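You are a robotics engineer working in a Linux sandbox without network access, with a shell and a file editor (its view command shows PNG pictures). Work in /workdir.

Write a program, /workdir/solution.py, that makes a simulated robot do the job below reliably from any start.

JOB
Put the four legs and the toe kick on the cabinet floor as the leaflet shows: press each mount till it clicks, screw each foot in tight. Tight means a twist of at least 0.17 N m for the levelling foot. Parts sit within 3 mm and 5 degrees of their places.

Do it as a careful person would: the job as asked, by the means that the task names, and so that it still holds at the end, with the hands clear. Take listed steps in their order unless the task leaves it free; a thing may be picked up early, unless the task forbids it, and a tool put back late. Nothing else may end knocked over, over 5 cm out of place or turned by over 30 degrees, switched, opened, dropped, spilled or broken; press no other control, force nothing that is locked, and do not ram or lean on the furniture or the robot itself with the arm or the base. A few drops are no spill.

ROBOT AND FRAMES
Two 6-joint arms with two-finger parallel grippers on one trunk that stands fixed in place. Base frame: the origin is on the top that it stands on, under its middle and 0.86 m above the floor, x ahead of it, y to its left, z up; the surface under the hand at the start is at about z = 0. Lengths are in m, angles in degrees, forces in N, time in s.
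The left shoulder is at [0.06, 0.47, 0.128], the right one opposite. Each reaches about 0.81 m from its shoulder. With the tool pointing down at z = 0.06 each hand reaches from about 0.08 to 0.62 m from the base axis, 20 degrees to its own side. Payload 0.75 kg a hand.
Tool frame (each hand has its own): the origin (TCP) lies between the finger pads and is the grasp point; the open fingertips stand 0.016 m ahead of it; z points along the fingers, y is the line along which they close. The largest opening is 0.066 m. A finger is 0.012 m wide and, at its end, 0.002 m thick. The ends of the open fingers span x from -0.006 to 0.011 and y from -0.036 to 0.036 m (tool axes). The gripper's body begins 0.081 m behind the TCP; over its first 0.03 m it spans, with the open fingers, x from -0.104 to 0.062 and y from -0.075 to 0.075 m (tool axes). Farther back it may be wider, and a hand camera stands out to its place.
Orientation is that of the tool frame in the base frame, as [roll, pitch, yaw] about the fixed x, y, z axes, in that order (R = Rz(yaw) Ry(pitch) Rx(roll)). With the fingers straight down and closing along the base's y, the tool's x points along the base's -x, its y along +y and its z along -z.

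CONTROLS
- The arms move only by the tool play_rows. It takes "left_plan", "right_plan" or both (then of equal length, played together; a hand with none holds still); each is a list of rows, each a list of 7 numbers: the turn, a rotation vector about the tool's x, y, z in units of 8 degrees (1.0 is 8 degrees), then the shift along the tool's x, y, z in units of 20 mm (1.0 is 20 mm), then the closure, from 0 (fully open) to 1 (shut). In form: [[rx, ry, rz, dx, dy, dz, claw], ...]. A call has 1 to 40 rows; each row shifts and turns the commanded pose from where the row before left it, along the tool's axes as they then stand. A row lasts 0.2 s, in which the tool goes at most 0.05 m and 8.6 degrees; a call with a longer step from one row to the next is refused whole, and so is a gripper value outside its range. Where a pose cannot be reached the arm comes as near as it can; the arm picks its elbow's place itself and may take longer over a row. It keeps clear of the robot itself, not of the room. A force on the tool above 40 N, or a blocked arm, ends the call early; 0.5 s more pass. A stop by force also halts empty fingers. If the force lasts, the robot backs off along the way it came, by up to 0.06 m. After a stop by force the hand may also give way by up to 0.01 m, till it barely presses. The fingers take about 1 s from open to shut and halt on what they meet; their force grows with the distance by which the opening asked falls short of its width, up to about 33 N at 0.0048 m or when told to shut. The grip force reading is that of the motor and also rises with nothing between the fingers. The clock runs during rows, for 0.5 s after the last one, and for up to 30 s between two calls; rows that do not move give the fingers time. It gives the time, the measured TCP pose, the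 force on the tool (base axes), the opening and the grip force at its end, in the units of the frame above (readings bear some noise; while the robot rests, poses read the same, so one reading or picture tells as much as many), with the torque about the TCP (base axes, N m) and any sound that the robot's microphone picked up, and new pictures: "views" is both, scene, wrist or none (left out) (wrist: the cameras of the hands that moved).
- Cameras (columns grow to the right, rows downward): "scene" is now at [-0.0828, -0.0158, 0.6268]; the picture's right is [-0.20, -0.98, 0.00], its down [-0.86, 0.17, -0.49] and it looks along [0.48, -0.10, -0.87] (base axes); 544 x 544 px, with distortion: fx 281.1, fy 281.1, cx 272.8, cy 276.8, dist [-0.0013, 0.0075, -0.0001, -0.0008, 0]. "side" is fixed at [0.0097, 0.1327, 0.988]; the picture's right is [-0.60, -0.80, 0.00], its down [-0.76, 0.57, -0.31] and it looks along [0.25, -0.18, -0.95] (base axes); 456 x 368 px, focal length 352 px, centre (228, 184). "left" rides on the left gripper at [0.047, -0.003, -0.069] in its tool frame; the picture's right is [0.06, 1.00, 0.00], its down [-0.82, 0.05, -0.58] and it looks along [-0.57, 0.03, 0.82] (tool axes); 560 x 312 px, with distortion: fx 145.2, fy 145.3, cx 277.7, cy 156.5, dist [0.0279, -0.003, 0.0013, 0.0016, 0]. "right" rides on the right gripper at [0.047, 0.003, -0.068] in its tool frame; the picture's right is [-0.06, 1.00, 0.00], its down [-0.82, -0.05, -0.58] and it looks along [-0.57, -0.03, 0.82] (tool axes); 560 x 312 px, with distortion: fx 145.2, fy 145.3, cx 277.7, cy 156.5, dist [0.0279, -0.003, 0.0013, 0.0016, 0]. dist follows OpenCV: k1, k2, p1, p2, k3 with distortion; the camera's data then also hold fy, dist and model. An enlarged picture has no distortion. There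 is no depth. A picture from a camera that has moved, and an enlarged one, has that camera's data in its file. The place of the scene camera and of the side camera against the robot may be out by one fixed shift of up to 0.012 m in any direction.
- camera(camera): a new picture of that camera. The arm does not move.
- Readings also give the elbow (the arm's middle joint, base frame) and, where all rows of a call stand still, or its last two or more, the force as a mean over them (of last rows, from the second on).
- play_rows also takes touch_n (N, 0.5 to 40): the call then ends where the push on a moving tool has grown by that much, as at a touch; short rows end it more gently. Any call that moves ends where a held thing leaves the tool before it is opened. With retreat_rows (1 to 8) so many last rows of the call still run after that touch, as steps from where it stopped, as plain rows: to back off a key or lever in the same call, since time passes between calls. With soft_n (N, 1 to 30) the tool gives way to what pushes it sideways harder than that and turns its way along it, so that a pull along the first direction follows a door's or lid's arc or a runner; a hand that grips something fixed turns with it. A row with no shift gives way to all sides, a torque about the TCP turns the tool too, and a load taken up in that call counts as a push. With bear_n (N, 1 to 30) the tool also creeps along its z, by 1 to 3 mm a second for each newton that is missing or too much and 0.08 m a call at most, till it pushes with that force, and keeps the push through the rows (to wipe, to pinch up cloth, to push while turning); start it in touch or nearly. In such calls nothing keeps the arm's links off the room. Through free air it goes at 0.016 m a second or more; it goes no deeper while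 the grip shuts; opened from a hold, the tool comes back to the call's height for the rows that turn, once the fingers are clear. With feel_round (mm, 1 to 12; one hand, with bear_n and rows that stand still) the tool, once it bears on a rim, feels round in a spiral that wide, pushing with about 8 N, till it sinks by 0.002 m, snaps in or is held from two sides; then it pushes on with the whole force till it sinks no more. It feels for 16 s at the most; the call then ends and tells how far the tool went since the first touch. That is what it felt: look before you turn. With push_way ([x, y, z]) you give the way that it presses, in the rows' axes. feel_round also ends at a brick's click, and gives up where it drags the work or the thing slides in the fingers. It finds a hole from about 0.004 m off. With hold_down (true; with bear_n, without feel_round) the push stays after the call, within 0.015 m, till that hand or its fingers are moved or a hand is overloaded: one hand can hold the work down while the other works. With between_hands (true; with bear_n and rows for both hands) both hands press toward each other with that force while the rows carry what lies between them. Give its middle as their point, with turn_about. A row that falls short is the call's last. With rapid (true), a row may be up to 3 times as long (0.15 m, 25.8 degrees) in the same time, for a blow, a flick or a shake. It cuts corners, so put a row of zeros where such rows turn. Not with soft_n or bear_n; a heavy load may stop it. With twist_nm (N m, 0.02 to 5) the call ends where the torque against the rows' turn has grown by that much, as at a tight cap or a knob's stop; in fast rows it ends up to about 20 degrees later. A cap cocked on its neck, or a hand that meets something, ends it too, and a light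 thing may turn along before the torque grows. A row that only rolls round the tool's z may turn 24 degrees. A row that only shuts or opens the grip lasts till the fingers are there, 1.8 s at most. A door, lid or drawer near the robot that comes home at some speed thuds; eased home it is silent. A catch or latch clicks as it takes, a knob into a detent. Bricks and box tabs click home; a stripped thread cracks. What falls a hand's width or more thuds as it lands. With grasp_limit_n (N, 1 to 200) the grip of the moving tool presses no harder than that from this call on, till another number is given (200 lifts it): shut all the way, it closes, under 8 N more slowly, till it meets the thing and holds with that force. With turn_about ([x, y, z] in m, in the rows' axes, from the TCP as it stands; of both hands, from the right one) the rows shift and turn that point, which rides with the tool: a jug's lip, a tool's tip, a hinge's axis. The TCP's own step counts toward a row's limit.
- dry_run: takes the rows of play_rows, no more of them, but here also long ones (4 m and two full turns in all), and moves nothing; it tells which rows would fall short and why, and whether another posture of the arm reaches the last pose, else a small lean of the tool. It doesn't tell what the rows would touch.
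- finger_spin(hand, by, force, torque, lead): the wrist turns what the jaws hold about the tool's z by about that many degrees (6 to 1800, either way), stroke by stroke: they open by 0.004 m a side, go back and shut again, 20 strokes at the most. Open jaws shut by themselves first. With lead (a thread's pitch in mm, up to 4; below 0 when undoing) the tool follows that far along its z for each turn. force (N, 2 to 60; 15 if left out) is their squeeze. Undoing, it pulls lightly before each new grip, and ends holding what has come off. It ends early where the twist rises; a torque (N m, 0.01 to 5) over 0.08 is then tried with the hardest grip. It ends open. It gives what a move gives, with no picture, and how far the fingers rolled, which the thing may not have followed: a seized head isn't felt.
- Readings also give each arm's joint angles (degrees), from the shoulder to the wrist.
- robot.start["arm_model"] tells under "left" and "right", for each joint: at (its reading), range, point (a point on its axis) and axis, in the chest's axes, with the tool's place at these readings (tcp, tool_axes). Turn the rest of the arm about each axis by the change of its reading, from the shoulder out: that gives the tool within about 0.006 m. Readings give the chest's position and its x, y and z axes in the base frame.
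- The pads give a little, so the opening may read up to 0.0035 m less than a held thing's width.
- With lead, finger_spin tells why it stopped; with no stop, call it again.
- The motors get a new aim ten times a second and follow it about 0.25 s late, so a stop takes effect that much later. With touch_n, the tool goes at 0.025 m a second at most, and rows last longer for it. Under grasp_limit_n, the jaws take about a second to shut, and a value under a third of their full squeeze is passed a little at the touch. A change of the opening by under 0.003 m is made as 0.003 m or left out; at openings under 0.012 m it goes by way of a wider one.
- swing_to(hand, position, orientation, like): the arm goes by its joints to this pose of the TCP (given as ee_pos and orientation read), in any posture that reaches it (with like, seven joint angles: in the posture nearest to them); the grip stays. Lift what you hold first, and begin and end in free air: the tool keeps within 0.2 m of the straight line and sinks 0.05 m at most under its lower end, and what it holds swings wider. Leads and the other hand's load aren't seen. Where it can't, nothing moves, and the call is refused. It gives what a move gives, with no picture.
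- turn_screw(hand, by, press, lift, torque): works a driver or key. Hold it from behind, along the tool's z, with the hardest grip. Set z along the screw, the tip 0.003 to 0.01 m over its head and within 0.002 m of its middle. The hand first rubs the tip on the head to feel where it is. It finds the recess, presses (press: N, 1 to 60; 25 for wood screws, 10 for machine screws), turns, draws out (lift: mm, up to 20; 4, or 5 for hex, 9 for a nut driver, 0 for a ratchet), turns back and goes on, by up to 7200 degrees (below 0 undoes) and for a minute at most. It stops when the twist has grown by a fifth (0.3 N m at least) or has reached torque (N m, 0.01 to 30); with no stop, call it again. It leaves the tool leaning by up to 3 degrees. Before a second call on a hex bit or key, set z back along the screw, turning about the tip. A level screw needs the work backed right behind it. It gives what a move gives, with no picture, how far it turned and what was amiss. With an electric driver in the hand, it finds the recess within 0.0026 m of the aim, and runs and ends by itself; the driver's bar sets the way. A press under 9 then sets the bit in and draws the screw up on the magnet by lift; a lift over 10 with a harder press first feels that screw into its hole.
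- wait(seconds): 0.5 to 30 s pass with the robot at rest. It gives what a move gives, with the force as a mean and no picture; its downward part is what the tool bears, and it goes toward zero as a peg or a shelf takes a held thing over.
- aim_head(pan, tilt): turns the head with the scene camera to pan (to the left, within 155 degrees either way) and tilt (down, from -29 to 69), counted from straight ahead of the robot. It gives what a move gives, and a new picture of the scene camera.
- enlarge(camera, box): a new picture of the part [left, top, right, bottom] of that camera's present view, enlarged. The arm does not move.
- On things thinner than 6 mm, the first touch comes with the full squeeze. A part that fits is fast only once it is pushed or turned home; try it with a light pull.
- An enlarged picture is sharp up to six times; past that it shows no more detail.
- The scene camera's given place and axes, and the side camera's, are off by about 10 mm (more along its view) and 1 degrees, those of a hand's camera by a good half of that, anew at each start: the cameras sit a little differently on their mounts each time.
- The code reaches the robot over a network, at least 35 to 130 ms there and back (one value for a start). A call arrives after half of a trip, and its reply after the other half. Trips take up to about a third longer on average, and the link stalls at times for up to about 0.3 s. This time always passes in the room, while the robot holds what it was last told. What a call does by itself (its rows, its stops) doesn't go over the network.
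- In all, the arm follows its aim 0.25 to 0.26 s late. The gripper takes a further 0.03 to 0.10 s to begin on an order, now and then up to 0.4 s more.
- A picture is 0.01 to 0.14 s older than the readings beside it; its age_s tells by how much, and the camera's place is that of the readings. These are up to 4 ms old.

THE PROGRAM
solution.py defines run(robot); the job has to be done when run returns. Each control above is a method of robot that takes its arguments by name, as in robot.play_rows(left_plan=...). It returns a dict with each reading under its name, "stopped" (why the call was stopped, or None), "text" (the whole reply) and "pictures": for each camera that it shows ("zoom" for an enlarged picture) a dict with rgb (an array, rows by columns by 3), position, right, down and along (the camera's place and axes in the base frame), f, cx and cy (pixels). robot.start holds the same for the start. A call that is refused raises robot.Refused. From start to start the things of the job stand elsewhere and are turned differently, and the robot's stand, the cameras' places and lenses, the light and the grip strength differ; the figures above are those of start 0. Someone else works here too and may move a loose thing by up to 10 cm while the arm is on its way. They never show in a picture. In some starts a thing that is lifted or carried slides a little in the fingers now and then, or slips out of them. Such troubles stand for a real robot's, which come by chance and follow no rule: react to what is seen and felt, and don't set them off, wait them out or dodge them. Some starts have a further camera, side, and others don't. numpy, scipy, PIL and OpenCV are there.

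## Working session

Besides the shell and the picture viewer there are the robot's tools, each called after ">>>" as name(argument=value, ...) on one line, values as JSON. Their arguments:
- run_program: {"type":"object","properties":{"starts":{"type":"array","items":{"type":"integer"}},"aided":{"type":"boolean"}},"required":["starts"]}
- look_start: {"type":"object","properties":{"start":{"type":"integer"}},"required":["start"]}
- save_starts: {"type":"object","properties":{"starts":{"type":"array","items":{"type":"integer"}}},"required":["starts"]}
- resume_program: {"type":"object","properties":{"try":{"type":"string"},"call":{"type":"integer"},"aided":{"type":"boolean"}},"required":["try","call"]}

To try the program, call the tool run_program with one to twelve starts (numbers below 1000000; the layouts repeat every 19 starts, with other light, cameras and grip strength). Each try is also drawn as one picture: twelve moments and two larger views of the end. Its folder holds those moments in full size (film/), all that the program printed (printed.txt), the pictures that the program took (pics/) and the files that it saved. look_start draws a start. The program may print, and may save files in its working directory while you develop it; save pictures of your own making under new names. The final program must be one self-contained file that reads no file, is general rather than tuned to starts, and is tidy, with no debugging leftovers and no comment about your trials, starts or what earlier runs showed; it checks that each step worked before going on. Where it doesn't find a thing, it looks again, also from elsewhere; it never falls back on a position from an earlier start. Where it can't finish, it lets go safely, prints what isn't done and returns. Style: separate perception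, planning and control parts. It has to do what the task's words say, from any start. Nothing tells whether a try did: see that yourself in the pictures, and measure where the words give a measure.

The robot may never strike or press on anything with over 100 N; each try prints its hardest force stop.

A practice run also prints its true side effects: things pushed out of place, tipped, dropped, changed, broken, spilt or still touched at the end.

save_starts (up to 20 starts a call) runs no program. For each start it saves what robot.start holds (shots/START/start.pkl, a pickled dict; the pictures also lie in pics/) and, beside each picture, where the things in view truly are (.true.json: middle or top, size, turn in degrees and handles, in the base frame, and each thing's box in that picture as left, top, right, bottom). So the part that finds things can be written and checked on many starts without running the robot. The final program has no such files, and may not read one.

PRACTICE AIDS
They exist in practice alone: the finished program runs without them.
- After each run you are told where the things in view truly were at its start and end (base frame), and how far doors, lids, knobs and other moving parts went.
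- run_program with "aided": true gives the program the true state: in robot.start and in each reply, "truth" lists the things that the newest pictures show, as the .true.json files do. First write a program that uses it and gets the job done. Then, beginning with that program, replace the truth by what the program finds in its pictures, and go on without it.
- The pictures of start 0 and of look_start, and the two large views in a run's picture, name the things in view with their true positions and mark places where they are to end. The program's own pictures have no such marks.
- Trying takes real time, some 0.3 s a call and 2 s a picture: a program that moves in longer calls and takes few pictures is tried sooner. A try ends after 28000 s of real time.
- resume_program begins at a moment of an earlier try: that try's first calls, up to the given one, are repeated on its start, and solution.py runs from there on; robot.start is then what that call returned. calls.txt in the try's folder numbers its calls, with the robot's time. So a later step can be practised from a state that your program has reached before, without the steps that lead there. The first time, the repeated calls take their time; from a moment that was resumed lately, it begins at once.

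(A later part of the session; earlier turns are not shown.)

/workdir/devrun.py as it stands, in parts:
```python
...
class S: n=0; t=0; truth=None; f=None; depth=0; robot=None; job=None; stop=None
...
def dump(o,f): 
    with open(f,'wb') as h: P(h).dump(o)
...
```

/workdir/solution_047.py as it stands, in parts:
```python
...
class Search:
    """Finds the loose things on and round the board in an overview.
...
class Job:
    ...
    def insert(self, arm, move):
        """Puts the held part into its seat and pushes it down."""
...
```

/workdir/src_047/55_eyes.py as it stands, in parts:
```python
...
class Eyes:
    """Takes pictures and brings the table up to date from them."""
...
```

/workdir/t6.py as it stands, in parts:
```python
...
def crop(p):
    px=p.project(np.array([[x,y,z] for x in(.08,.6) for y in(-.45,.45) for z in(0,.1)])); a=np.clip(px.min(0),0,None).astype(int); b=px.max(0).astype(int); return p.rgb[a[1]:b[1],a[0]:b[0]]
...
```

View /workdir/runs/047_start302/film.png

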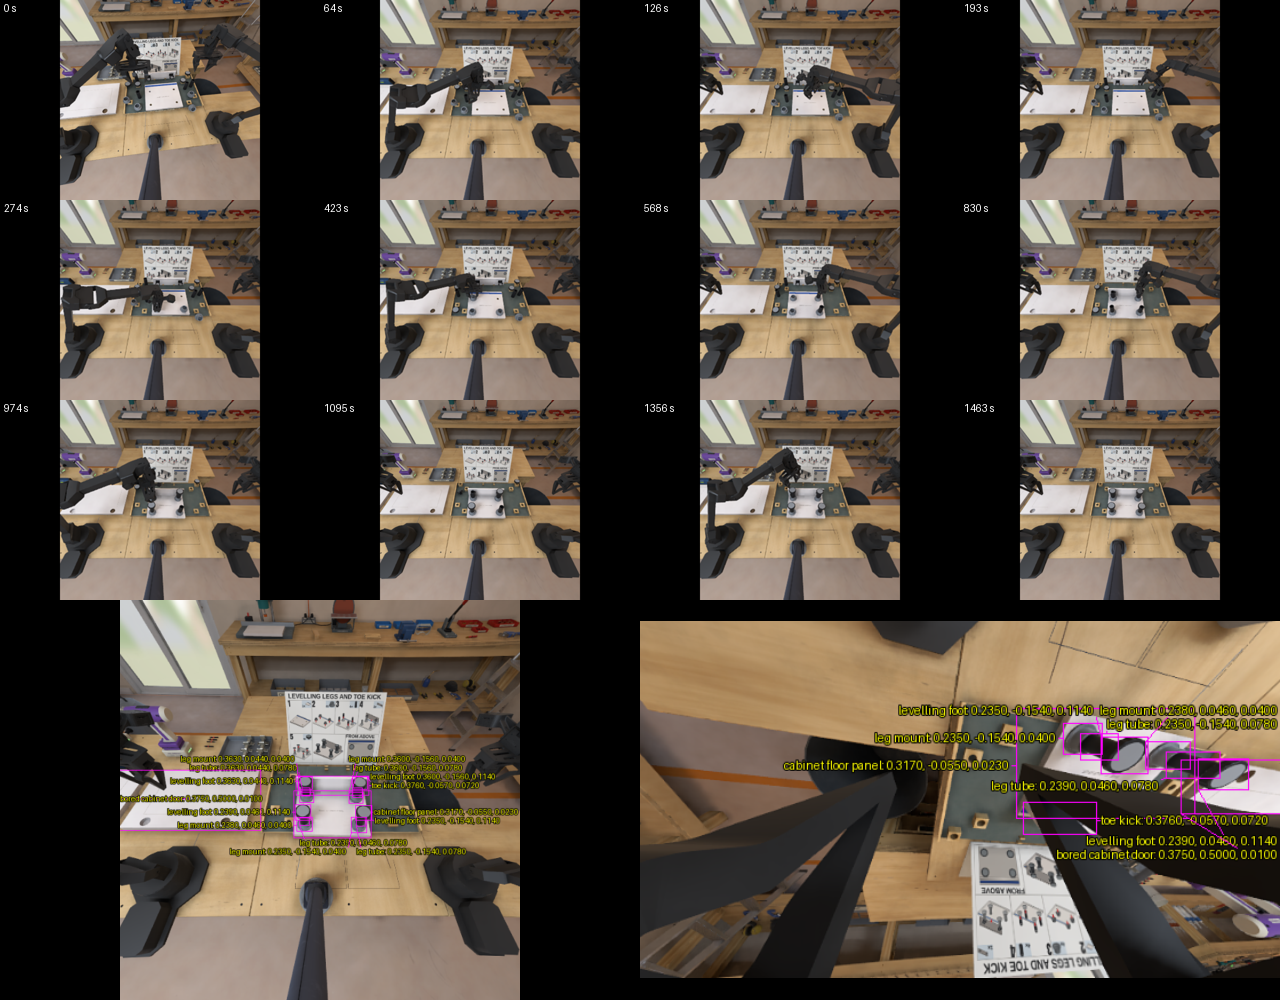

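```bash
cd /workdir; cat mont.py; ls runs/047_start3*/film/11_*; python - <<'E'
from PIL import Image
import glob
for f in sorted(glob.glob('runs/047_start3*/film.png'))[:2]: print(f, Image.open(f).size)
for f in sorted(glob.glob('runs/047_start3*/film/11_*'))[:2]: print(f, Image.open(f).size)
E
```

```text
import sys
from PIL import Image, ImageDraw
def mont(files,out,cols=3,scale=1.0,label=True):
    ims=[Image.open(f).convert('RGB') for f in files]
    ims=[im.resize((int(im.width*scale),int(im.height*scale)),Image.LANCZOS) if scale!=1 else im for im in ims]
    w=max(i.width for i in ims);h=max(i.height for i in ims)
    rows=(len(ims)+cols-1)//cols
    W=Image.new('RGB',(w*cols,h*rows))
    d=ImageDraw.Draw(W)
    for i,im in enumerate(ims):
        W.paste(im,((i%cols)*w,(i//cols)*h))
        if label: d.text(((i%cols)*w+3,(i//cols)*h+3),files[i].split('/')[-1],fill=(255,255,0))
    W.save(out)
if __name__=='__main__':
    mont(sys.argv[4:],sys.argv[1],int(sys.argv[2]),float(sys.argv[3]))
runs/047_start300/film/11_1429s.png
runs/047_start301/film/11_1382s.png
runs/047_start302/film/11_1463s.png
runs/047_start303/film/11_1533s.png
runs/047_start304/film/11_1270s.png
runs/047_start305/film/11_1178s.png
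runs/047_start306/film/11_1311s.png
runs/047_start307/film/11_1354s.png
runs/047_start308/film/11_1266s.png
runs/047_start309/film/11_1140s.png
runs/047_start310/film/11_1399s.png
runs/047_start311/film/11_1248s.png
runs/047_start300/film.png (1280, 1000)
runs/047_start301/film.png (1280, 1000)
runs/047_start300/film/11_1429s.png (640, 400)
runs/047_start301/film/11_1382s.png (640, 400)
```

```bash
cd /workdir; python - <<'E'
from PIL import Image, ImageDraw
import glob
W=Image.new('RGB',(4*400,3*330))
d=ImageDraw.Draw(W)
for i,f in enumerate(sorted(glob.glob('runs/047_start3*/film/11_*'))):
    im=Image.open(f).convert('RGB').crop((220,70,420,235+20)).resize((400,330+40),Image.LANCZOS).crop((0,20,400,350))
    W.paste(im,((i%4)*400,(i//4)*330)); d.text(((i%4)*400+3,(i//4)*330+3),f.split('/')[1],fill=(255,255,0))
W.save('ends047.png')
E
sed -n 1,400p src/55_eyes.py | grep -n "def calibrate" ; grep -n "calibrat" src/*.py
```

```text
242:    def calibrate(self, arm, looks):
src/30_kinematics.py:12:    """One arm, as its motors read it and, once calibrated, as it truly stands."""
src/30_kinematics.py:60:    def calibrate(self, sightings):
src/55_eyes.py:242:    def calibrate(self, arm, looks):
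src/55_eyes.py:256:            misses = model.calibrate(sightings) if sightings else []
src/80_job.py:19:        self.calibrated = set()
src/80_job.py:80:            if arm.side not in self.calibrated:
src/80_job.py:81:                self.calibrate(arm)
src/80_job.py:89:    def calibrate(self, arm):
src/80_job.py:95:        if not self.eyes.calibrate(arm, looks):
src/80_job.py:96:            raise Trouble(f'the {arm.side} arm could not be calibrated')
src/80_job.py:97:        self.calibrated.add(arm.side)
```

View /workdir/ends047.png

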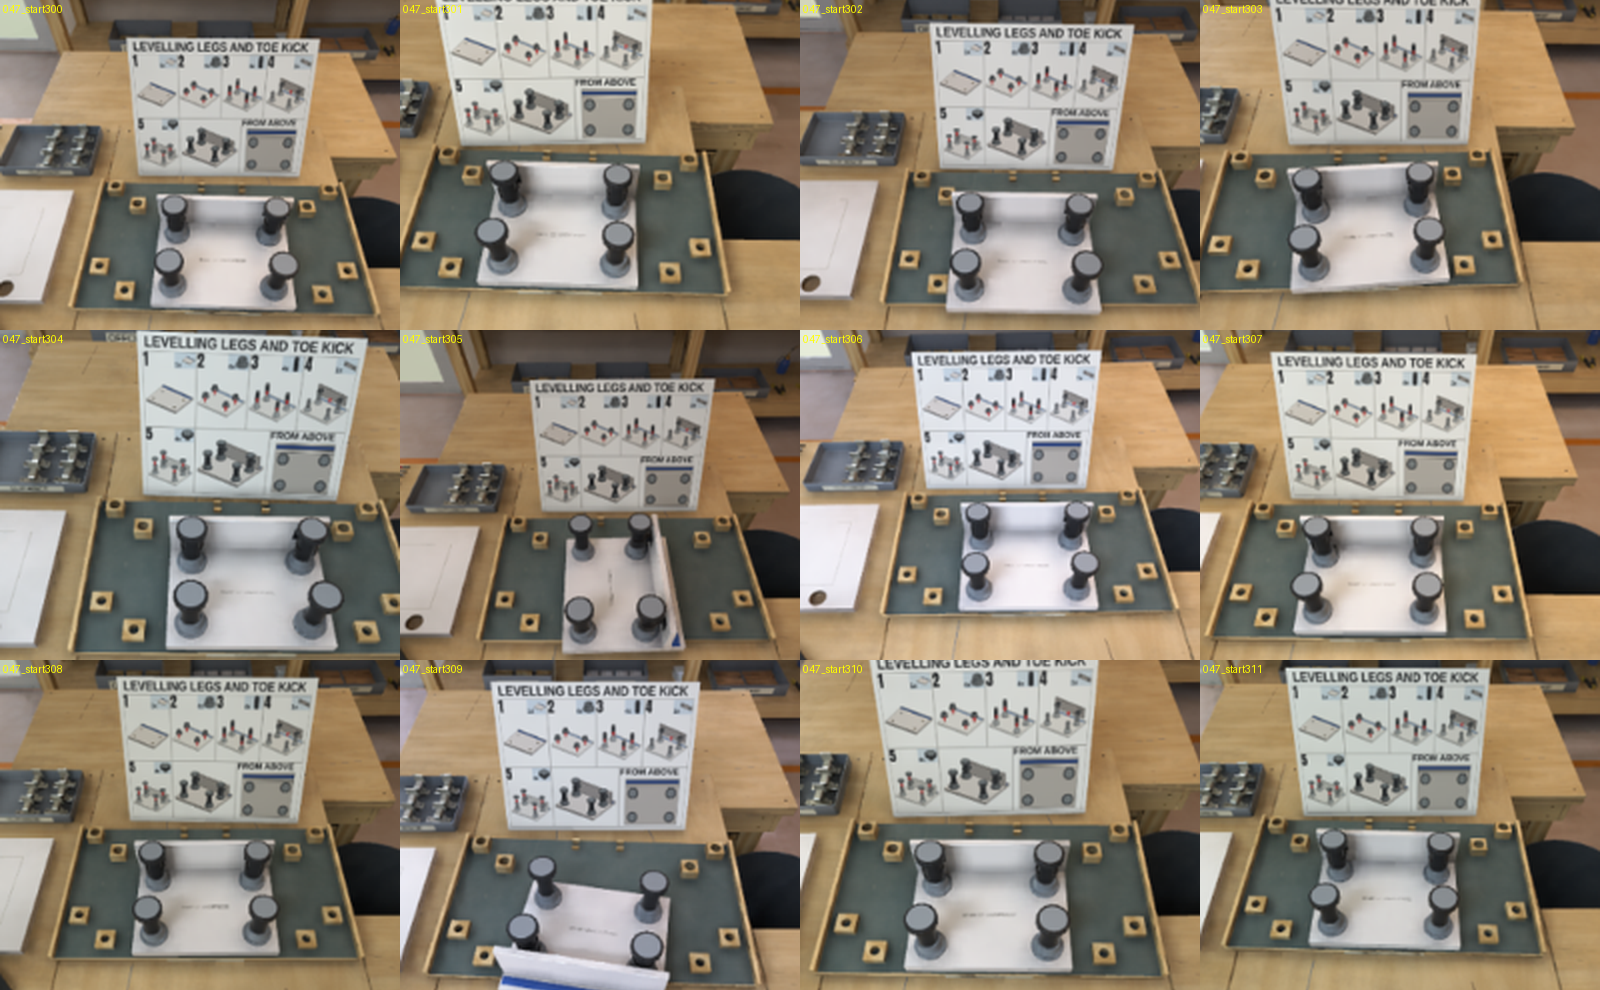

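```bash
cd /workdir; sed -n 225,275p src/55_eyes.py; sed -n 55,100p src/30_kinematics.py; sed -n 1,110p src/80_job.py; head -50 runs/047_start302/calls.txt | cut -c1-200; cat devrun.py
```

```text
    def views(self, arm, body, margin):
        """Pictures of a body. A hand sees the toe kick only edge-on, so there the head helps."""
        if any(thing.shape is KICK for thing in (body, *self.table.held.values())):
            return [self.whole(arm), self.from_head(arm, body)]
        return [self.close_up(arm, body.place, body.shape.radius + margin)]

    def in_the_way(self, arm, but=None):
        """All that may hide something while this arm is at work."""
        bodies = self.table.assembly[1:] + self.table.loose + [Body(gripper(arm.gap), arm.pose)]
        if arm.side in self.table.held:
            bodies.append(self.table.held[arm.side].moved(arm.pose))
        return [body for body in bodies if but is None or not body.same(but)]

    def panel_pictures(self, arm):
        width, height = arm.lens.size
        return [self.whole(arm), self.enlarged(arm.side, [0.23 * width, 0, 0.77 * width, 0.535 * height], arm.eye)]

    def calibrate(self, arm, looks):
        """Fits an arm's model to pairs of joints and pictures of the panel; tells whether they agree."""
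        model, panel = arm.model, self.table.panel.pose
        for spread, first in ((0.015, 0), (0.005, 2), (0.002, 3)):
            sightings = []
            for joints, pictures in looks:
                hand = model.pose(joints)
                for picture in pictures:
                    picture.pose = hand @ model.camera
                fit = locate(PANEL, [guess(panel, spread, 170 * spread)], pictures,
                             [Body(gripper(arm.gap), hand)] + self.table.loose, 20,
                             (0.02, 0.012, 0.006, 0.003, 0.0015, 0.0007)[first:])
                if fit.share > 0.5:
                    sightings.append((joints, panel @ inverse(fit.pose) @ hand @ model.camera))
            misses = model.calibrate(sightings) if sightings else []
        return len(misses) > 4 and np.median(misses) < 0.0015

    def inspect(self, arm, body):
        """Measures a round part whose attitude is in doubt, and its place along the head's line of sight."""
        shape, pictures = body.shape, self.views(arm, body, 0.025)
        sight = unit(body.place - self.head.eye)
        poses = [shifted(body.pose, way * sight) for way in (0, -0.012, 0.012, -0.024, 0.024)]
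        poses += [pose @ FLIP for pose in poses if shape is TUBE]
        poses += [frame(turn, body.place + way * sight) for turn in attitudes(shape, 45) for way in (0, 0.018)]
        fit = hunt(shape, poses, pictures, self.in_the_way(arm, body) + [self.table.board])
        if fit.share < 0.68 or fit.count < 30 or norm(np.cross(fit.pose[:3, 3] - body.place, sight)) > 0.02:
            self.table.dismiss(body)
        body.pose = bore_up(fit.pose, pictures[0]) if shape is TUBE else fit.pose

    def look_at_loose(self, arm, body):
        """Measures a loose thing from close by, as standing upright if it can be."""
        pictures, others = self.views(arm, body, 0.02), self.in_the_way(arm, body) + [self.table.board]
        upright = guess(uprighted(body.pose), [0.005, 0.005, 0.0012], [0.6, 0.6, 1.5])
        leaning = guess(body.pose, 0.006, 9)
        if joints is None:
            return None
        joints = joints - self.offsets
        return joints if (joints > JOINT_LOW).all() and (joints < JOINT_HIGH).all() else None

    def calibrate(self, sightings):
        """Fits joint offsets and camera mount to pairs of joints and true camera poses.

        Returns each sighting's miss in metres."""
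        spread = np.r_[[0.02] * 3, [0.05] * 3, [0.008] * 3, [0.012] * 3, 0.012, 0.012, 0.002]

        def misses(x):
            mount = twisted(self.given_camera, x[6:12])
            return np.array([difference(shifted(self.read_pose(q + x[:6]), x[12:]) @ mount, seen)
                             for q, seen in sightings]) * [1, 1, 1, 0.2, 0.2, 0.2]

        best = least_squares(lambda x: np.r_[misses(x).ravel() / 0.0004, x / spread],
                             np.zeros(15), loss='soft_l1', x_scale=spread).x
        miss = norm(misses(best), axis=1)
        self.offsets, self.shift, self.camera = best[:6], best[12:], twisted(self.given_camera, best[6:12])
        return miss


# ----------------------------------------------------------------------------
# Control: the steps of the job
# ----------------------------------------------------------------------------

TIGHT, PITCH, STUCK = 0.22, 0.003, 11
# The hardest push while the fingers hold a part, and how deep it has to be in before they let go.
PRESSES = {MOUNT: (27, 0.003), TUBE: (27, 0.004), KICK: (10, 0.012), FOOT: (9, 0.006)}


class Job:
    """Fits the parts in the leaflet's order and checks each step."""

    def __init__(self, robot):
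        self.failures = Trouble, robot.Refused
        self.arms = {side: Arm(robot, side) for side in SIDES}
        self.table = Table()
        self.eyes = Eyes(robot, self.table)
        self.planner = Planner(self.table, self.arms)
        self.calibrated = set()
        self.attempt = Move()
        self.fumbles = 0

    def run(self):
        self.work()
        self.leave()
        for shape in FITTINGS:
            left = len(set(self.table.seats(shape)) - self.table.home)
            print(f'{shape.name}: ' + (f'{left} not fitted' if left else 'done'))

    def work(self):
        """Takes step after step. The table is looked over for each kind of part, after each trouble and at the end."""
        looked_for, most = [], 0
        for _ in range(120):
            shape, self.attempt = self.table.due(), Move()
            try:
                if looked_for != [shape]:
                    self.take_stock(shape)
                    looked_for = [shape]
                elif shape is None:
                    return
                else:
                    self.next_step(shape)
            except self.failures as trouble:
                print(f'Trouble: {trouble}.')
                looked_for, self.fumbles = [], self.fumbles + 1
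                self.planner.failed.append(self.attempt)
                self.back_off()
            if len(self.table.home) > most:
                most, self.planner.failed = len(self.table.home), []
            if len(self.planner.failed) > 10:
                return

    def next_step(self, shape):
        table = self.table
        free = [seat for seat in table.seats(shape) if seat not in table.placed]
        unfinished = [seat for seat in table.seats(shape) if seat in table.placed and seat not in table.home]
        track = self.planner.panel_track() if shape is MOUNT else []
        if track:
            free = [seat for seat in free if self.planner.margins(table.mouths(seat)).min() > 0]
        if table.held:
            side, held = next(iter(table.held.items()))
            self.deliver(self.arms[side], free if held.shape is shape and self.fumbles < 3 else [])
        elif unfinished:
            {TUBE: self.twist_home, FOOT: self.screw_in}.get(shape, self.press_home)(unfinished[0])
        elif track and table.home and (not free or len(table.home) > 1):
            blocking = [body for body in table.loose if body.shape is not KICK and clearance(body.points, track) < 0]
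            if blocking:
                self.pick(blocking[:1], [])
            else:
                self.shift_panel()
        else:
            self.pick([body for body in table.loose if body.shape is shape], free)

    def take_stock(self, shape):
        """Looks the table over, and with the hand cameras too if a part that is needed next is missing."""
        for arm in self.arms.values():
            self.park(arm)
        self.eyes.survey()
        for arm in self.arms.values():
            if arm.side not in self.calibrated:
                self.calibrate(arm)
        for arm in self.arms.values():
            for pose in self.planner.table_views(arm.side):
                counted = *self.table.loose, *self.table.held.values(), *self.table.placed
                if shape and sum(thing.shape is shape for thing in counted) < FITTINGS[shape].count:
                    self.go(arm, pose)
                    self.eyes.survey_from(arm)

    def calibrate(self, arm):
        """Finds how the arm and its camera truly stand, from looks at the panel."""
        looks = []
        for joints in list(self.planner.panel_views(arm.side)):
            self.take_posture(arm, joints)
            looks.append((arm.joints, self.eyes.panel_pictures(arm)))
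        if not self.eyes.calibrate(arm, looks):
            raise Trouble(f'the {arm.side} arm could not be calibrated')
        self.calibrated.add(arm.side)

    def park(self, arm):
        joints = self.planner.parked(arm.side)
        if abs(joints - arm.joints).max() > rad(5):
            self.sweep(arm, joints)

    def take_posture(self, arm, joints):
        for other in self.arms.values():
            if other is not arm:
                self.park(other)
        self.sweep(arm, joints)

    def sweep(self, arm, joints):
1 4.4 s play_rows
2 6.8 s play_rows
3 8.0 s aim_head
4 8.1 s enlarge
5 8.1 s enlarge
6 8.2 s enlarge
7 8.3 s enlarge
8 8.4 s enlarge
9 8.5 s enlarge
10 8.6 s enlarge
11 8.7 s enlarge
12 43.7 s play_rows
13 43.9 s enlarge
14 43.9 s enlarge
15 47.9 s play_rows
16 48.0 s enlarge
17 48.1 s enlarge
18 50.3 s play_rows
19 50.3 s enlarge
20 50.4 s enlarge
21 54.2 s play_rows
22 54.2 s enlarge
23 54.3 s enlarge
24 58.1 s play_rows
25 58.2 s enlarge
26 58.3 s enlarge
27 60.7 s play_rows
28 60.7 s enlarge
29 60.8 s enlarge
30 64.4 s play_rows
31 64.5 s enlarge
32 64.5 s enlarge
33 75.1 s play_rows
34 79.5 s play_rows
35 79.5 s enlarge
36 79.6 s enlarge
37 83.8 s play_rows
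38 83.8 s enlarge
39 83.9 s enlarge
40 86.3 s play_rows
41 86.4 s enlarge
42 86.5 s enlarge
43 91.5 s play_rows
44 91.5 s enlarge
45 91.6 s enlarge
46 96.6 s play_rows
47 96.6 s enlarge
48 96.7 s enlarge
49 99.1 s play_rows
50 99.2 s enlarge
"""dev wrapper: logging, overlays, checkpoints. solution.py = 'from devrun import run'"""
import sys,os,time,pickle,glob,shutil,traceback,io,re
import core
from core import *
from dev import overlay
np.set_printoptions(suppress=True,precision=1,linewidth=250)
SHAPES={'PANEL':PANEL,'BOARD':BOARD,'KICK':KICK,'MOUNT':MOUNT,'TUBE':TUBE,'FOOT':FOOT,'NEIGHBOURS':NEIGHBOURS,'ROOM':ROOM}
class S: n=0; t=0; truth=None; f=None; depth=0; robot=None; job=None; stop=None
def log(*a):
    if S.f: print('%4d %6.1f'%(S.n,S.t),'  '*S.depth+' '.join(str(x) for x in a),file=S.f,flush=True)
class Proxy:
    def __init__(s,r): s.r=r; s.Refused=r.Refused; s.start=r.start
    def __getattr__(s,name):
        def call(**k):
            try: reply=getattr(s.r,name)(**k)
            except s.r.Refused as e: log('REFUSED',name,e); raise
            S.n+=1; S.t=reply.get('time',S.t)
            if reply.get('truth'): S.truth=reply['truth']
            return reply
        return call
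class P(pickle.Pickler):
    def persistent_id(s,o):
        for k,v in SHAPES.items():
            if o is v: return k
        if isinstance(o,Proxy): return 'robot'
        if S.robot is not None and o is S.robot.Refused: return 'refused'
    def reducer_override(s,o):
        if isinstance(o,Picture): return (mkpic,(cv2.imencode('.png',o.rgb)[1],o.focal,o.centre,o.pose))
        return NotImplemented
def mkpic(png,f,c,pose): return Picture(dict(rgb=cv2.imdecode(png,1),f=f,cx=c[0]+.5,cy=c[1]+.5),pose)
class U(pickle.Unpickler):
    def persistent_load(s,k): return S.robot if k=='robot' else (S.robot and S.robot.Refused) if k=='refused' else SHAPES[k]
def dump(o,f): 
    with open(f,'wb') as h: P(h).dump(o)
def load(f): return U(open(f,'rb')).load()
def mm(v): return np.round(np.asarray(v)*1000,1)
def desc(x):
    if isinstance(x,Arm): return x.side
    if isinstance(x,Seat): return '%s%d'%(x.shape.name,x.hole)
    if isinstance(x,Shape): return x.name
    if isinstance(x,Body): return '%s@%s/%d°'%(x.shape.name,mm(x.place).round(),tilt_of(x.pose))
    if isinstance(x,Move): return 'Move(%.1f %s %s %s %s)'%(x.cost,x.side,desc(x.pose),x.opening and round(x.opening*1000),desc(x.aim))
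    if isinstance(x,np.ndarray) and x.shape==(4,4): return '%s/%d°/%d'%(mm(x[:3,3]),180-tilt_of(x),deg(yaw_of(x)))
    if isinstance(x,(list,tuple)): return '['+' '.join(desc(y) for y in x)+']'
    if isinstance(x,float): return '%.4g'%x
    if isinstance(x,np.ndarray): return str(np.round(x,3).tolist())
    return '' if callable(x) else str(x)
def wrap(cls,name,after=None):
    f=getattr(cls,name)
    def g(s,*a,**k):
        log(name,*[desc(x) for x in a],k or ''); S.depth+=1; t=time.process_time()
        try: r=f(s,*a,**k)
        except Trouble as e: log('!! TROUBLE',e); raise
        finally: S.depth-=1
        if after: after(s,r,time.process_time()-t,*a)
        return r
    setattr(cls,name,g)
def truth_of(shape,pose):
    if not S.truth: return ''
    c=apply(pose,[0,.0145,0] if shape is KICK else [0,0,-.009] if shape is PANEL else [0,0,0])
    L=[t for t in S.truth if shape.name in t['name']]
    if not L: return ''
    t=min(L,key=lambda t:norm(c-t['centre'])); return 'TRUE %s tilt %s yaw %s err %s'%(mm(t['centre']),t['tilt'],t['yaw'],mm(c-t['centre']))
_locate=core.locate
def locate(shape,guesses,pictures,occluders,tries,*a):
    t=time.process_time(); fit=_locate(shape,guesses,pictures,occluders,tries,*a); pose,share=fit[:2]; g=guesses[0].pose; d=difference(pose,g); who=sys._getframe(1).f_code.co_name.replace('look_','')
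    log('  LOC',who,shape.name,'share %.2f/%d'%fit[1:],'at',mm(pose[:3,3]),'tilt %.1f'%tilt_of(pose),'d',mm(d[:3]),'%.1f°'%angle_between(pose[:3,2],g[:3,2]),'cpu %.1f'%(time.process_time()-t),truth_of(shape,pose))
    tag='ov/%04d_%s'%(S.n,shape.name.split()[-1])
    if who not in('calibrate','lacks','panel_in'): dump(dict(shape=shape,guesses=guesses,pictures=pictures,who=who,occluders=[b for b in occluders],tries=tries,more=a,pose=pose,share=share,truth=S.truth),tag+'.pkl')
    return fit
_hunt=core.hunt
def hunt(shape,poses,pictures,occluders):
    t=time.process_time(); fit=_hunt(shape,poses,pictures,occluders); pose=fit.pose
    log('  HUNT',shape.name,'share %.2f/%d'%fit[1:],'at',mm(pose[:3,3]),'tilt %.1f'%tilt_of(pose),'d',mm(pose[:3,3]-poses[0][:3,3]),'cpu %.1f'%(time.process_time()-t),truth_of(shape,pose))
    dump(dict(shape=shape,guesses=poses,pictures=pictures,who='hunt',occluders=list(occluders),pose=pose,share=fit.share,truth=S.truth),'ov/%04d_%s.pkl'%(S.n,shape.name)); return fit
def install():
    core.locate=locate; core.hunt=hunt
    for n in 'take_stock calibrate pick straighten work_loose line_up deliver set_down insert check_seat press_home twist_home grip_placed screw_in shift_panel back_off leave let_go close_in withdraw'.split():
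        if hasattr(Job,n): wrap(Job,n)
    for n in 'pick put from_above stroke end_view'.split():
        f=getattr(Planner,n)
        def g(s,*a,f=f,n=n):
            t=time.process_time(); r=f(s,*a); log('  plan',n,desc(r),'cpu %.1f'%(time.process_time()-t)); return r
        setattr(Planner,n,g)
    for n in 'press relax push pull grip approach wriggle'.split(): wrap(Arm,n)
    play=Arm.play
    def p(s,rows,**o):
        r=play(s,rows,**o); T=s.pose
        log('  .',s.side[0],len(rows),mm(T[:3,3]),'%.1f°'%(180-tilt_of(T)),'q6 %.0f'%deg(s.joints[5]),'F',np.array(s.reading('ft_force')),'tz',s.reading('wrist_torque')[2],'gap %.1f'%(s.gap*1000),r['stopped'] or '',r.get('heard','') or '',*[k for k in r if 'out of reach' in k]); return r
    Arm.play=p
    cal=Kinematics.calibrate
    def c(s,sg):
        m=cal(s,sg); log('CAL miss',mm(m),'off',deg(s.offsets),'shift',mm(s.shift),'cam',mm(s.camera[:3,3])); return m
    Kinematics.calibrate=c
    srun=Search.run
    def sr(s,exp):
        t=time.process_time(); f=srun(s,exp); log('SEARCH cpu %.1f'%(time.process_time()-t),'panel',desc(s.table.panel.pose),truth_of(PANEL,s.table.panel.pose))
        for b in f: log('   ',desc(b),'q %.2f'%getattr(b,'quality',-1),truth_of(b.shape,b.pose))
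        cv2.imwrite('ov/%04d_survey.jpg'%S.n,overlay(s.picture,f+s.known+s.table.grounds[:2],scale=1,gamma=.8)[...,::-1]); dump(dict(picture=s.picture,table=s.table,expected=exp,truth=S.truth),'ov/%04d_survey.pkl'%S.n); return f
    Search.run=sr
    lk=Overview.lacks
    def lacks(s,body,things):
        others=[t for t in things if not t.same(body)]; fit=fit_pose(body.shape,guess(body.pose,.002,2),[s.picture],(.003,.002,.0015),others)
        r=lk(s,body,things); log('   SEAT',desc(body),'share %.2f'%fit.share,'colour %.2f sight %.2f'%s.colour_share(Body(body.shape,fit.pose),others),'LACKS'*int(r)); return r
    Overview.lacks=lacks
    nx=Job.next_step
    def n(s,shape):
        log('== STEP',shape.name,'home',len(s.table.home),'placed',len(s.table.placed))
        R={h:a.reply for h,a in s.arms.items()}
        for a in s.arms.values(): a.reply={k:v for k,v in a.reply.items() if k not in('pictures',)}
        dump(dict(job=s,n=S.n,t=S.t,shape=shape),'ck/%04d.pkl'%S.n)
        if S.stop and S.stop(s,shape): raise KeyboardInterrupt
        return nx(s,shape)
    Job.next_step=n
def run(robot,stop=None):
    os.makedirs('ov',exist_ok=True); os.makedirs('ck',exist_ok=True); shutil.copy('/workdir/core.py','core_used.py')
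    S.f=open('log.txt','w'); S.robot=Proxy(robot); S.stop=stop; install(); S.t=robot.start['time']
    try:
        if S.t<.01: job=Job(S.robot)
        else:
            k=os.getcwd().split('_')[-1]; job=None
            for f in sorted(glob.glob('/workdir/runs/*_%s/log.txt'%k),reverse=True):
                for l in open(f):
                    if '== STEP' in l and -2<S.t-float(l.split()[1])<4 and job is None:
                        D=load(os.path.dirname(f)+'/ck/%04d.pkl'%int(l.split()[0]))
                        if all(norm(np.array(a.reading('ee_pos'))-robot.start[h+'_ee_pos'])<.03 for h,a in D['job'].arms.items()): job=D['job']; S.n=D['n']; log('resumed from',f,[mm(np.array(a.reading('ee_pos'))-robot.start[h+'_ee_pos']) for h,a in job.arms.items()])
            job.failures=Trouble,robot.Refused; job.fumbles=0
        S.job=job; job.run()
    except KeyboardInterrupt: print('dev stop')
    except Exception: log(traceback.format_exc()); print(traceback.format_exc()[-600:])
    log('END cpu %.0f'%time.process_time())
```

```bash
cd /workdir
python - <<'E'
s=open('devrun.py').read()
if 'CALDUMP' not in s:
    s=s.replace("    srun=Search.run\n","""    ecal=Eyes.calibrate
    def ec(s,arm,looks):  # CALDUMP
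        dump(dict(side=arm.side,model=arm.model,gap=arm.gap,looks=looks,table=s.table,truth=S.truth),'ov/%04d_cal.pkl'%S.n); return ecal(s,arm,looks)
    Eyes.calibrate=ec
    srun=Search.run
""")
    open('devrun.py','w').write(s)
E
python build.py
cat > solution.py <<'E'
import sys
sys.path.insert(0, '/workdir')
import devrun
def run(robot):
    devrun.run(robot, lambda j, s: True)
E
grep -n "def panel_views" -A22 src/60_planning.py; grep -n "def survey" -A32 src/55_eyes.py
```

```text
336:    def panel_views(self, side):
337-        """Postures, as different as can be, from which a hand camera sees the panel."""
338-        model, middle, sign = self.arms[side].model, self.table.panel.place, SIDES[side]
339-        outward = unit((middle - model.shoulder) * [1, 1, 0])
340-        for spin, pitch, roll, z in ((0, 0, 0, 0.21), (80, 0, 0, 0.17), (70, 22, -18, 0.17), (0, 32, 0, 0.16),
341-                                     (-70, 22, 18, 0.17), (-85, 0, 0, 0.17), (-20, -18, 0, 0.19)):
342-            turn = (rot_z(np.arctan2(outward[1], outward[0])) @ rot_y(-rad(pitch)) @ rot([rad(roll), 0, 0])
343-                    @ rot_y(np.pi) @ rot_z(rad(spin * sign)))
344-            look = turn @ [-0.2, 0, 1]
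345-            place = middle + look / look[2] * (z + 0.069 - PANEL_Z) - turn @ model.camera[:3, 3]
346-            place = np.array([np.clip(place[0], 0.15, 0.4), place[1], z])
347-            for nearer in np.arange(0, 0.4, 0.01):
348-                pose = frame(turn, place - nearer * outward)
349-                joints = model.joints(pose)
350-                if joints is not None and joints[2] > rad(35) and clearance(
351-                        apply(pose, HAND_POINTS), self.table.everything) > 0.022:
352-                    yield joints
353-                    break
354-
355-    def table_views(self, side):
356-        """Poses from which a hand camera sees its side of the board."""
357-        for x, y, yaw in ((0.36, 0.16, 180), (0.2, 0.2, 90), (0.3, 0.25, 0)):
358-            pose = pointing_down([x, -y * SIDES[side], 0.27], rad(yaw + 45) * SIDES[side])
151:    def survey(self):
152-        """Finds the panel, the board and the loose things with the head camera, and checks the placed ones."""
153-        table = self.table
154-        self.head = Picture(self.robot.aim_head(pan=0, tilt=58)['pictures']['scene'])
155-        picture = self.mosaic('scene', self.head)
156-        if self.head_error is not None:
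157-            picture.pose = self.head.pose @ self.head_error
158-        overview = Overview(picture)
159-        seen = self.panel_in(overview)
160-        table.panel = Body(PANEL, levelled(seen, PANEL_Z))
161-        if self.head_error is None:
162-            picture.pose = table.panel.pose @ inverse(seen) @ self.head.pose
163-            self.head_error = inverse(self.head.pose) @ picture.pose
164-        self.head.pose = picture.pose
165-        if table.board is None:
166-            rough = overview.flat_thing(BOARD, MAT_Z, rad(np.arange(-30, 31, 2)))
167-            fit = fit_pose(BOARD, guess(rough, [0.02, 0.02, 3e-4], [0.06, 0.06, 3]), [picture],
168-                           (0.012, 0.006, 0.003, 0.002), [table.panel])
169-            table.board = Body(BOARD, fit.pose)
170-        for seat in [seat for seat in table.placed if not table.covered(seat)]:
171-            table.review(seat, overview.lacks(table.part(seat), table.assembly))
172-        table.loose = Search(overview, table).run(table.loose)
173-
174-    def panel_in(self, overview):
175-        """The panel's pose in an overview: where it was last, or else wherever its colours show."""
176-        table, best = self.table, Fit(None, 0.35, 0)
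177-        spread = (0.012, 1.5) if self.head_error is None else ([0.012, 0.012, 3e-4], [0.06, 0.06, 4])
178-        for anew in (False, True) if table.panel else (True,):
179-            pose = (overview.flat_thing(PANEL, PANEL_Z, rad(np.arange(0, 360, 3))) if anew
180-                    else levelled(table.panel.pose, PANEL_Z))
181-            if table.panel and norm(pose[:3, 3] - table.panel.place) > 0.2:
182-                break
183-            parts = [Body(seat.shape, pose @ part) for seat, part in table.placed.items()]
--
194:    def survey_from(self, arm):
195-        """Searches for the missing things with a hand camera."""
196-        wide = Picture(self.robot.camera(camera=arm.side)['pictures'][arm.side], arm.eye)
197-        search = Search(Overview(self.mosaic(arm.side, wide)), self.table)
198-        search.known += self.table.loose
199-        self.table.loose += search.run([])
200-
201-    def whole(self, arm):
202-        return self.enlarged(arm.side, [0, 0, *arm.lens.size], arm.eye)
203-
204-    def close_up(self, arm, place, radius):
205-        """A hand camera's picture of a ball of space."""
206-        lens = arm.lens
207-        local = apply(inverse(arm.eye), place)
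208-        half = np.clip(lens.focal * radius * norm(local) / local[2] ** 2, 30, lens.size[1] / 2)
209-        middle = np.clip(lens.centre + lens.focal * local[:2] / local[2], half, lens.size - half)
210-        return self.enlarged(arm.side, np.r_[middle - half, middle + half], arm.eye)
211-
212-    def from_head(self, arm, body):
213-        """The head camera's picture of a body and the panel, placed so that the panel is where the table has it."""
214-        panel = self.table.panel
215-        pixels = self.head.project(np.r_[body.points, apply(panel.pose, [side[0][0] for side in PANEL.sides])])
216-        half = min(np.ptp(pixels, axis=0).max() / 2 + 5, self.head.size[0] / 2)
217-        middle = np.clip((pixels.min(0) + pixels.max(0)) / 2, half, self.head.size - half)
218-        picture = self.enlarged('scene', np.r_[middle - half, middle + half], self.head.pose)
219-        prior = guess(panel.pose, [0.003, 0.003, 0.001], [0.1, 0.1, 0.6])
220-        fit = locate(PANEL, [prior], [picture], self.in_the_way(arm), 4)
221-        if fit.share > 0.4:
222-            picture.pose = panel.pose @ inverse(fit.pose) @ picture.pose
223-        return picture
224-
225-    def views(self, arm, body, margin):
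226-        """Pictures of a body. A hand sees the toe kick only edge-on, so there the head helps."""
```

>>> run_program(starts=[301,302], aided=true)

```text
start 301: the program ran to its end; ended at 201 s after 116 calls; force stops 0; side effects: none; picture: runs/048_start301/film.png
truly, at the start (base frame, m): cabinet floor panel middle [0.323, 0.039, 0.023], turned -91.0 degrees; leg tube middle [0.513, 0.246, 0.054], turned -102.0 degrees; leg tube middle [0.375, -0.141, 0.054], turned -123.0 degrees; leg tube middle [0.201, 0.236, 0.054], turned 160.0 degrees; leg tube middle [0.408, -0.216, 0.054], turned -169.0 degrees; toe kick middle [0.495, 0.037, 0.054], turned -91.0 degrees; leg mount middle [0.274, 0.263, 0.035], turned 147.0 degrees; levelling foot middle [0.454, 0.234, 0.032], turned -91.0 degrees; leg mount middle [0.232, -0.156, 0.035], turned -91.0 degrees; levelling foot middle [0.448, -0.16, 0.032], turned -91.0 degrees; leg mount middle [0.22, 0.36, 0.024], turned -172.0 degrees; levelling foot middle [0.466, 0.309, 0.03], turned -85.0 degrees; leg mount middle [0.329, -0.22, 0.034], turned 99.0 degrees; levelling foot middle [0.515, -0.189, 0.031], turned 2.0 degrees; plinth legs kit board middle [0.367, 0.039, 0.018], turned -91.0 degrees; plinth legs leaflet middle [0.668, 0.08, 0.133], turned -87.0 degrees
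truly, at the end (base frame, m): cabinet floor panel middle [0.323, 0.039, 0.023], turned -91.0 degrees; leg tube middle [0.513, 0.246, 0.054], turned -102.0 degrees; leg tube middle [0.375, -0.141, 0.054], turned -123.0 degrees; leg tube middle [0.201, 0.236, 0.054], turned 160.0 degrees; leg tube middle [0.408, -0.216, 0.054], turned -169.0 degrees; toe kick middle [0.495, 0.037, 0.054], turned -91.0 degrees; leg mount middle [0.274, 0.263, 0.035], turned 147.0 degrees; levelling foot middle [0.454, 0.234, 0.032], turned -91.0 degrees; leg mount middle [0.232, -0.156, 0.035], turned -91.0 degrees; levelling foot middle [0.448, -0.16, 0.032], turned -91.0 degrees; leg mount middle [0.22, 0.36, 0.024], turned -172.0 degrees; levelling foot middle [0.466, 0.309, 0.03], turned -85.0 degrees; leg mount middle [0.329, -0.22, 0.034], turned 99.0 degrees; levelling foot middle [0.515, -0.189, 0.031], turned 2.0 degrees; plinth legs kit board middle [0.367, 0.039, 0.018], turned -91.0 degrees; bored cabinet door middle [0.375, 0.65, 0.01], turned -90.0 degrees
Trouble: the left arm could not be calibrated.
Trouble: the right arm could not be calibrated.
dev stop

start 302: the program ran to its end; ended at 209 s after 118 calls; force stops 0; side effects: none; picture: runs/048_start302/film.png
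truly, at the start (base frame, m): cabinet floor panel middle [0.341, -0.09, 0.023], turned -90.0 degrees; leg tube middle [0.349, 0.096, 0.054], turned 56.0 degrees; leg tube middle [0.396, -0.291, 0.054], turned 105.0 degrees; leg tube middle [0.529, 0.117, 0.054], turned 114.0 degrees; leg tube middle [0.415, -0.348, 0.054], turned -90.0 degrees; toe kick middle [0.512, -0.09, 0.054], turned -90.0 degrees; leg mount middle [0.253, 0.107, 0.035], turned -90.0 degrees; levelling foot middle [0.469, 0.107, 0.032], turned -90.0 degrees; leg mount middle [0.2, -0.296, 0.027], turned 44.0 degrees; levelling foot middle [0.469, -0.287, 0.032], turned -90.0 degrees; leg mount middle [0.321, 0.193, 0.036], turned -173.0 degrees; levelling foot middle [0.48, 0.19, 0.03], turned -84.0 degrees; leg mount middle [0.32, -0.319, 0.034], turned 67.0 degrees; levelling foot middle [0.552, -0.354, 0.031], turned 128.0 degrees; plinth legs kit board middle [0.385, -0.09, 0.018], turned -90.0 degrees; plinth legs leaflet middle [0.671, -0.075, 0.133], turned -90.0 degrees
truly, at the end (base frame, m): cabinet floor panel middle [0.341, -0.09, 0.023], turned -90.0 degrees; leg tube middle [0.349, 0.096, 0.054], turned 56.0 degrees; leg tube middle [0.396, -0.291, 0.054], turned 105.0 degrees; leg tube middle [0.529, 0.117, 0.054], turned 114.0 degrees; leg tube middle [0.415, -0.348, 0.054], turned -90.0 degrees; toe kick middle [0.512, -0.09, 0.054], turned -90.0 degrees; leg mount middle [0.253, 0.107, 0.035], turned -90.0 degrees; levelling foot middle [0.469, 0.107, 0.032], turned -90.0 degrees; leg mount middle [0.2, -0.296, 0.027], turned 44.0 degrees; levelling foot middle [0.469, -0.287, 0.032], turned -90.0 degrees; leg mount middle [0.321, 0.193, 0.036], turned -173.0 degrees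; levelling foot middle [0.48, 0.19, 0.03], turned -84.0 degrees; leg mount middle [0.32, -0.319, 0.034], turned 67.0 degrees; levelling foot middle [0.552, -0.354, 0.031], turned 128.0 degrees; plinth legs kit board middle [0.385, -0.09, 0.018], turned -90.0 degrees; bored cabinet door middle [0.375, 0.5, 0.01], turned -90.0 degrees
Trouble: the right arm could not be calibrated.
Trouble: the right arm could not be calibrated.
dev stop
```

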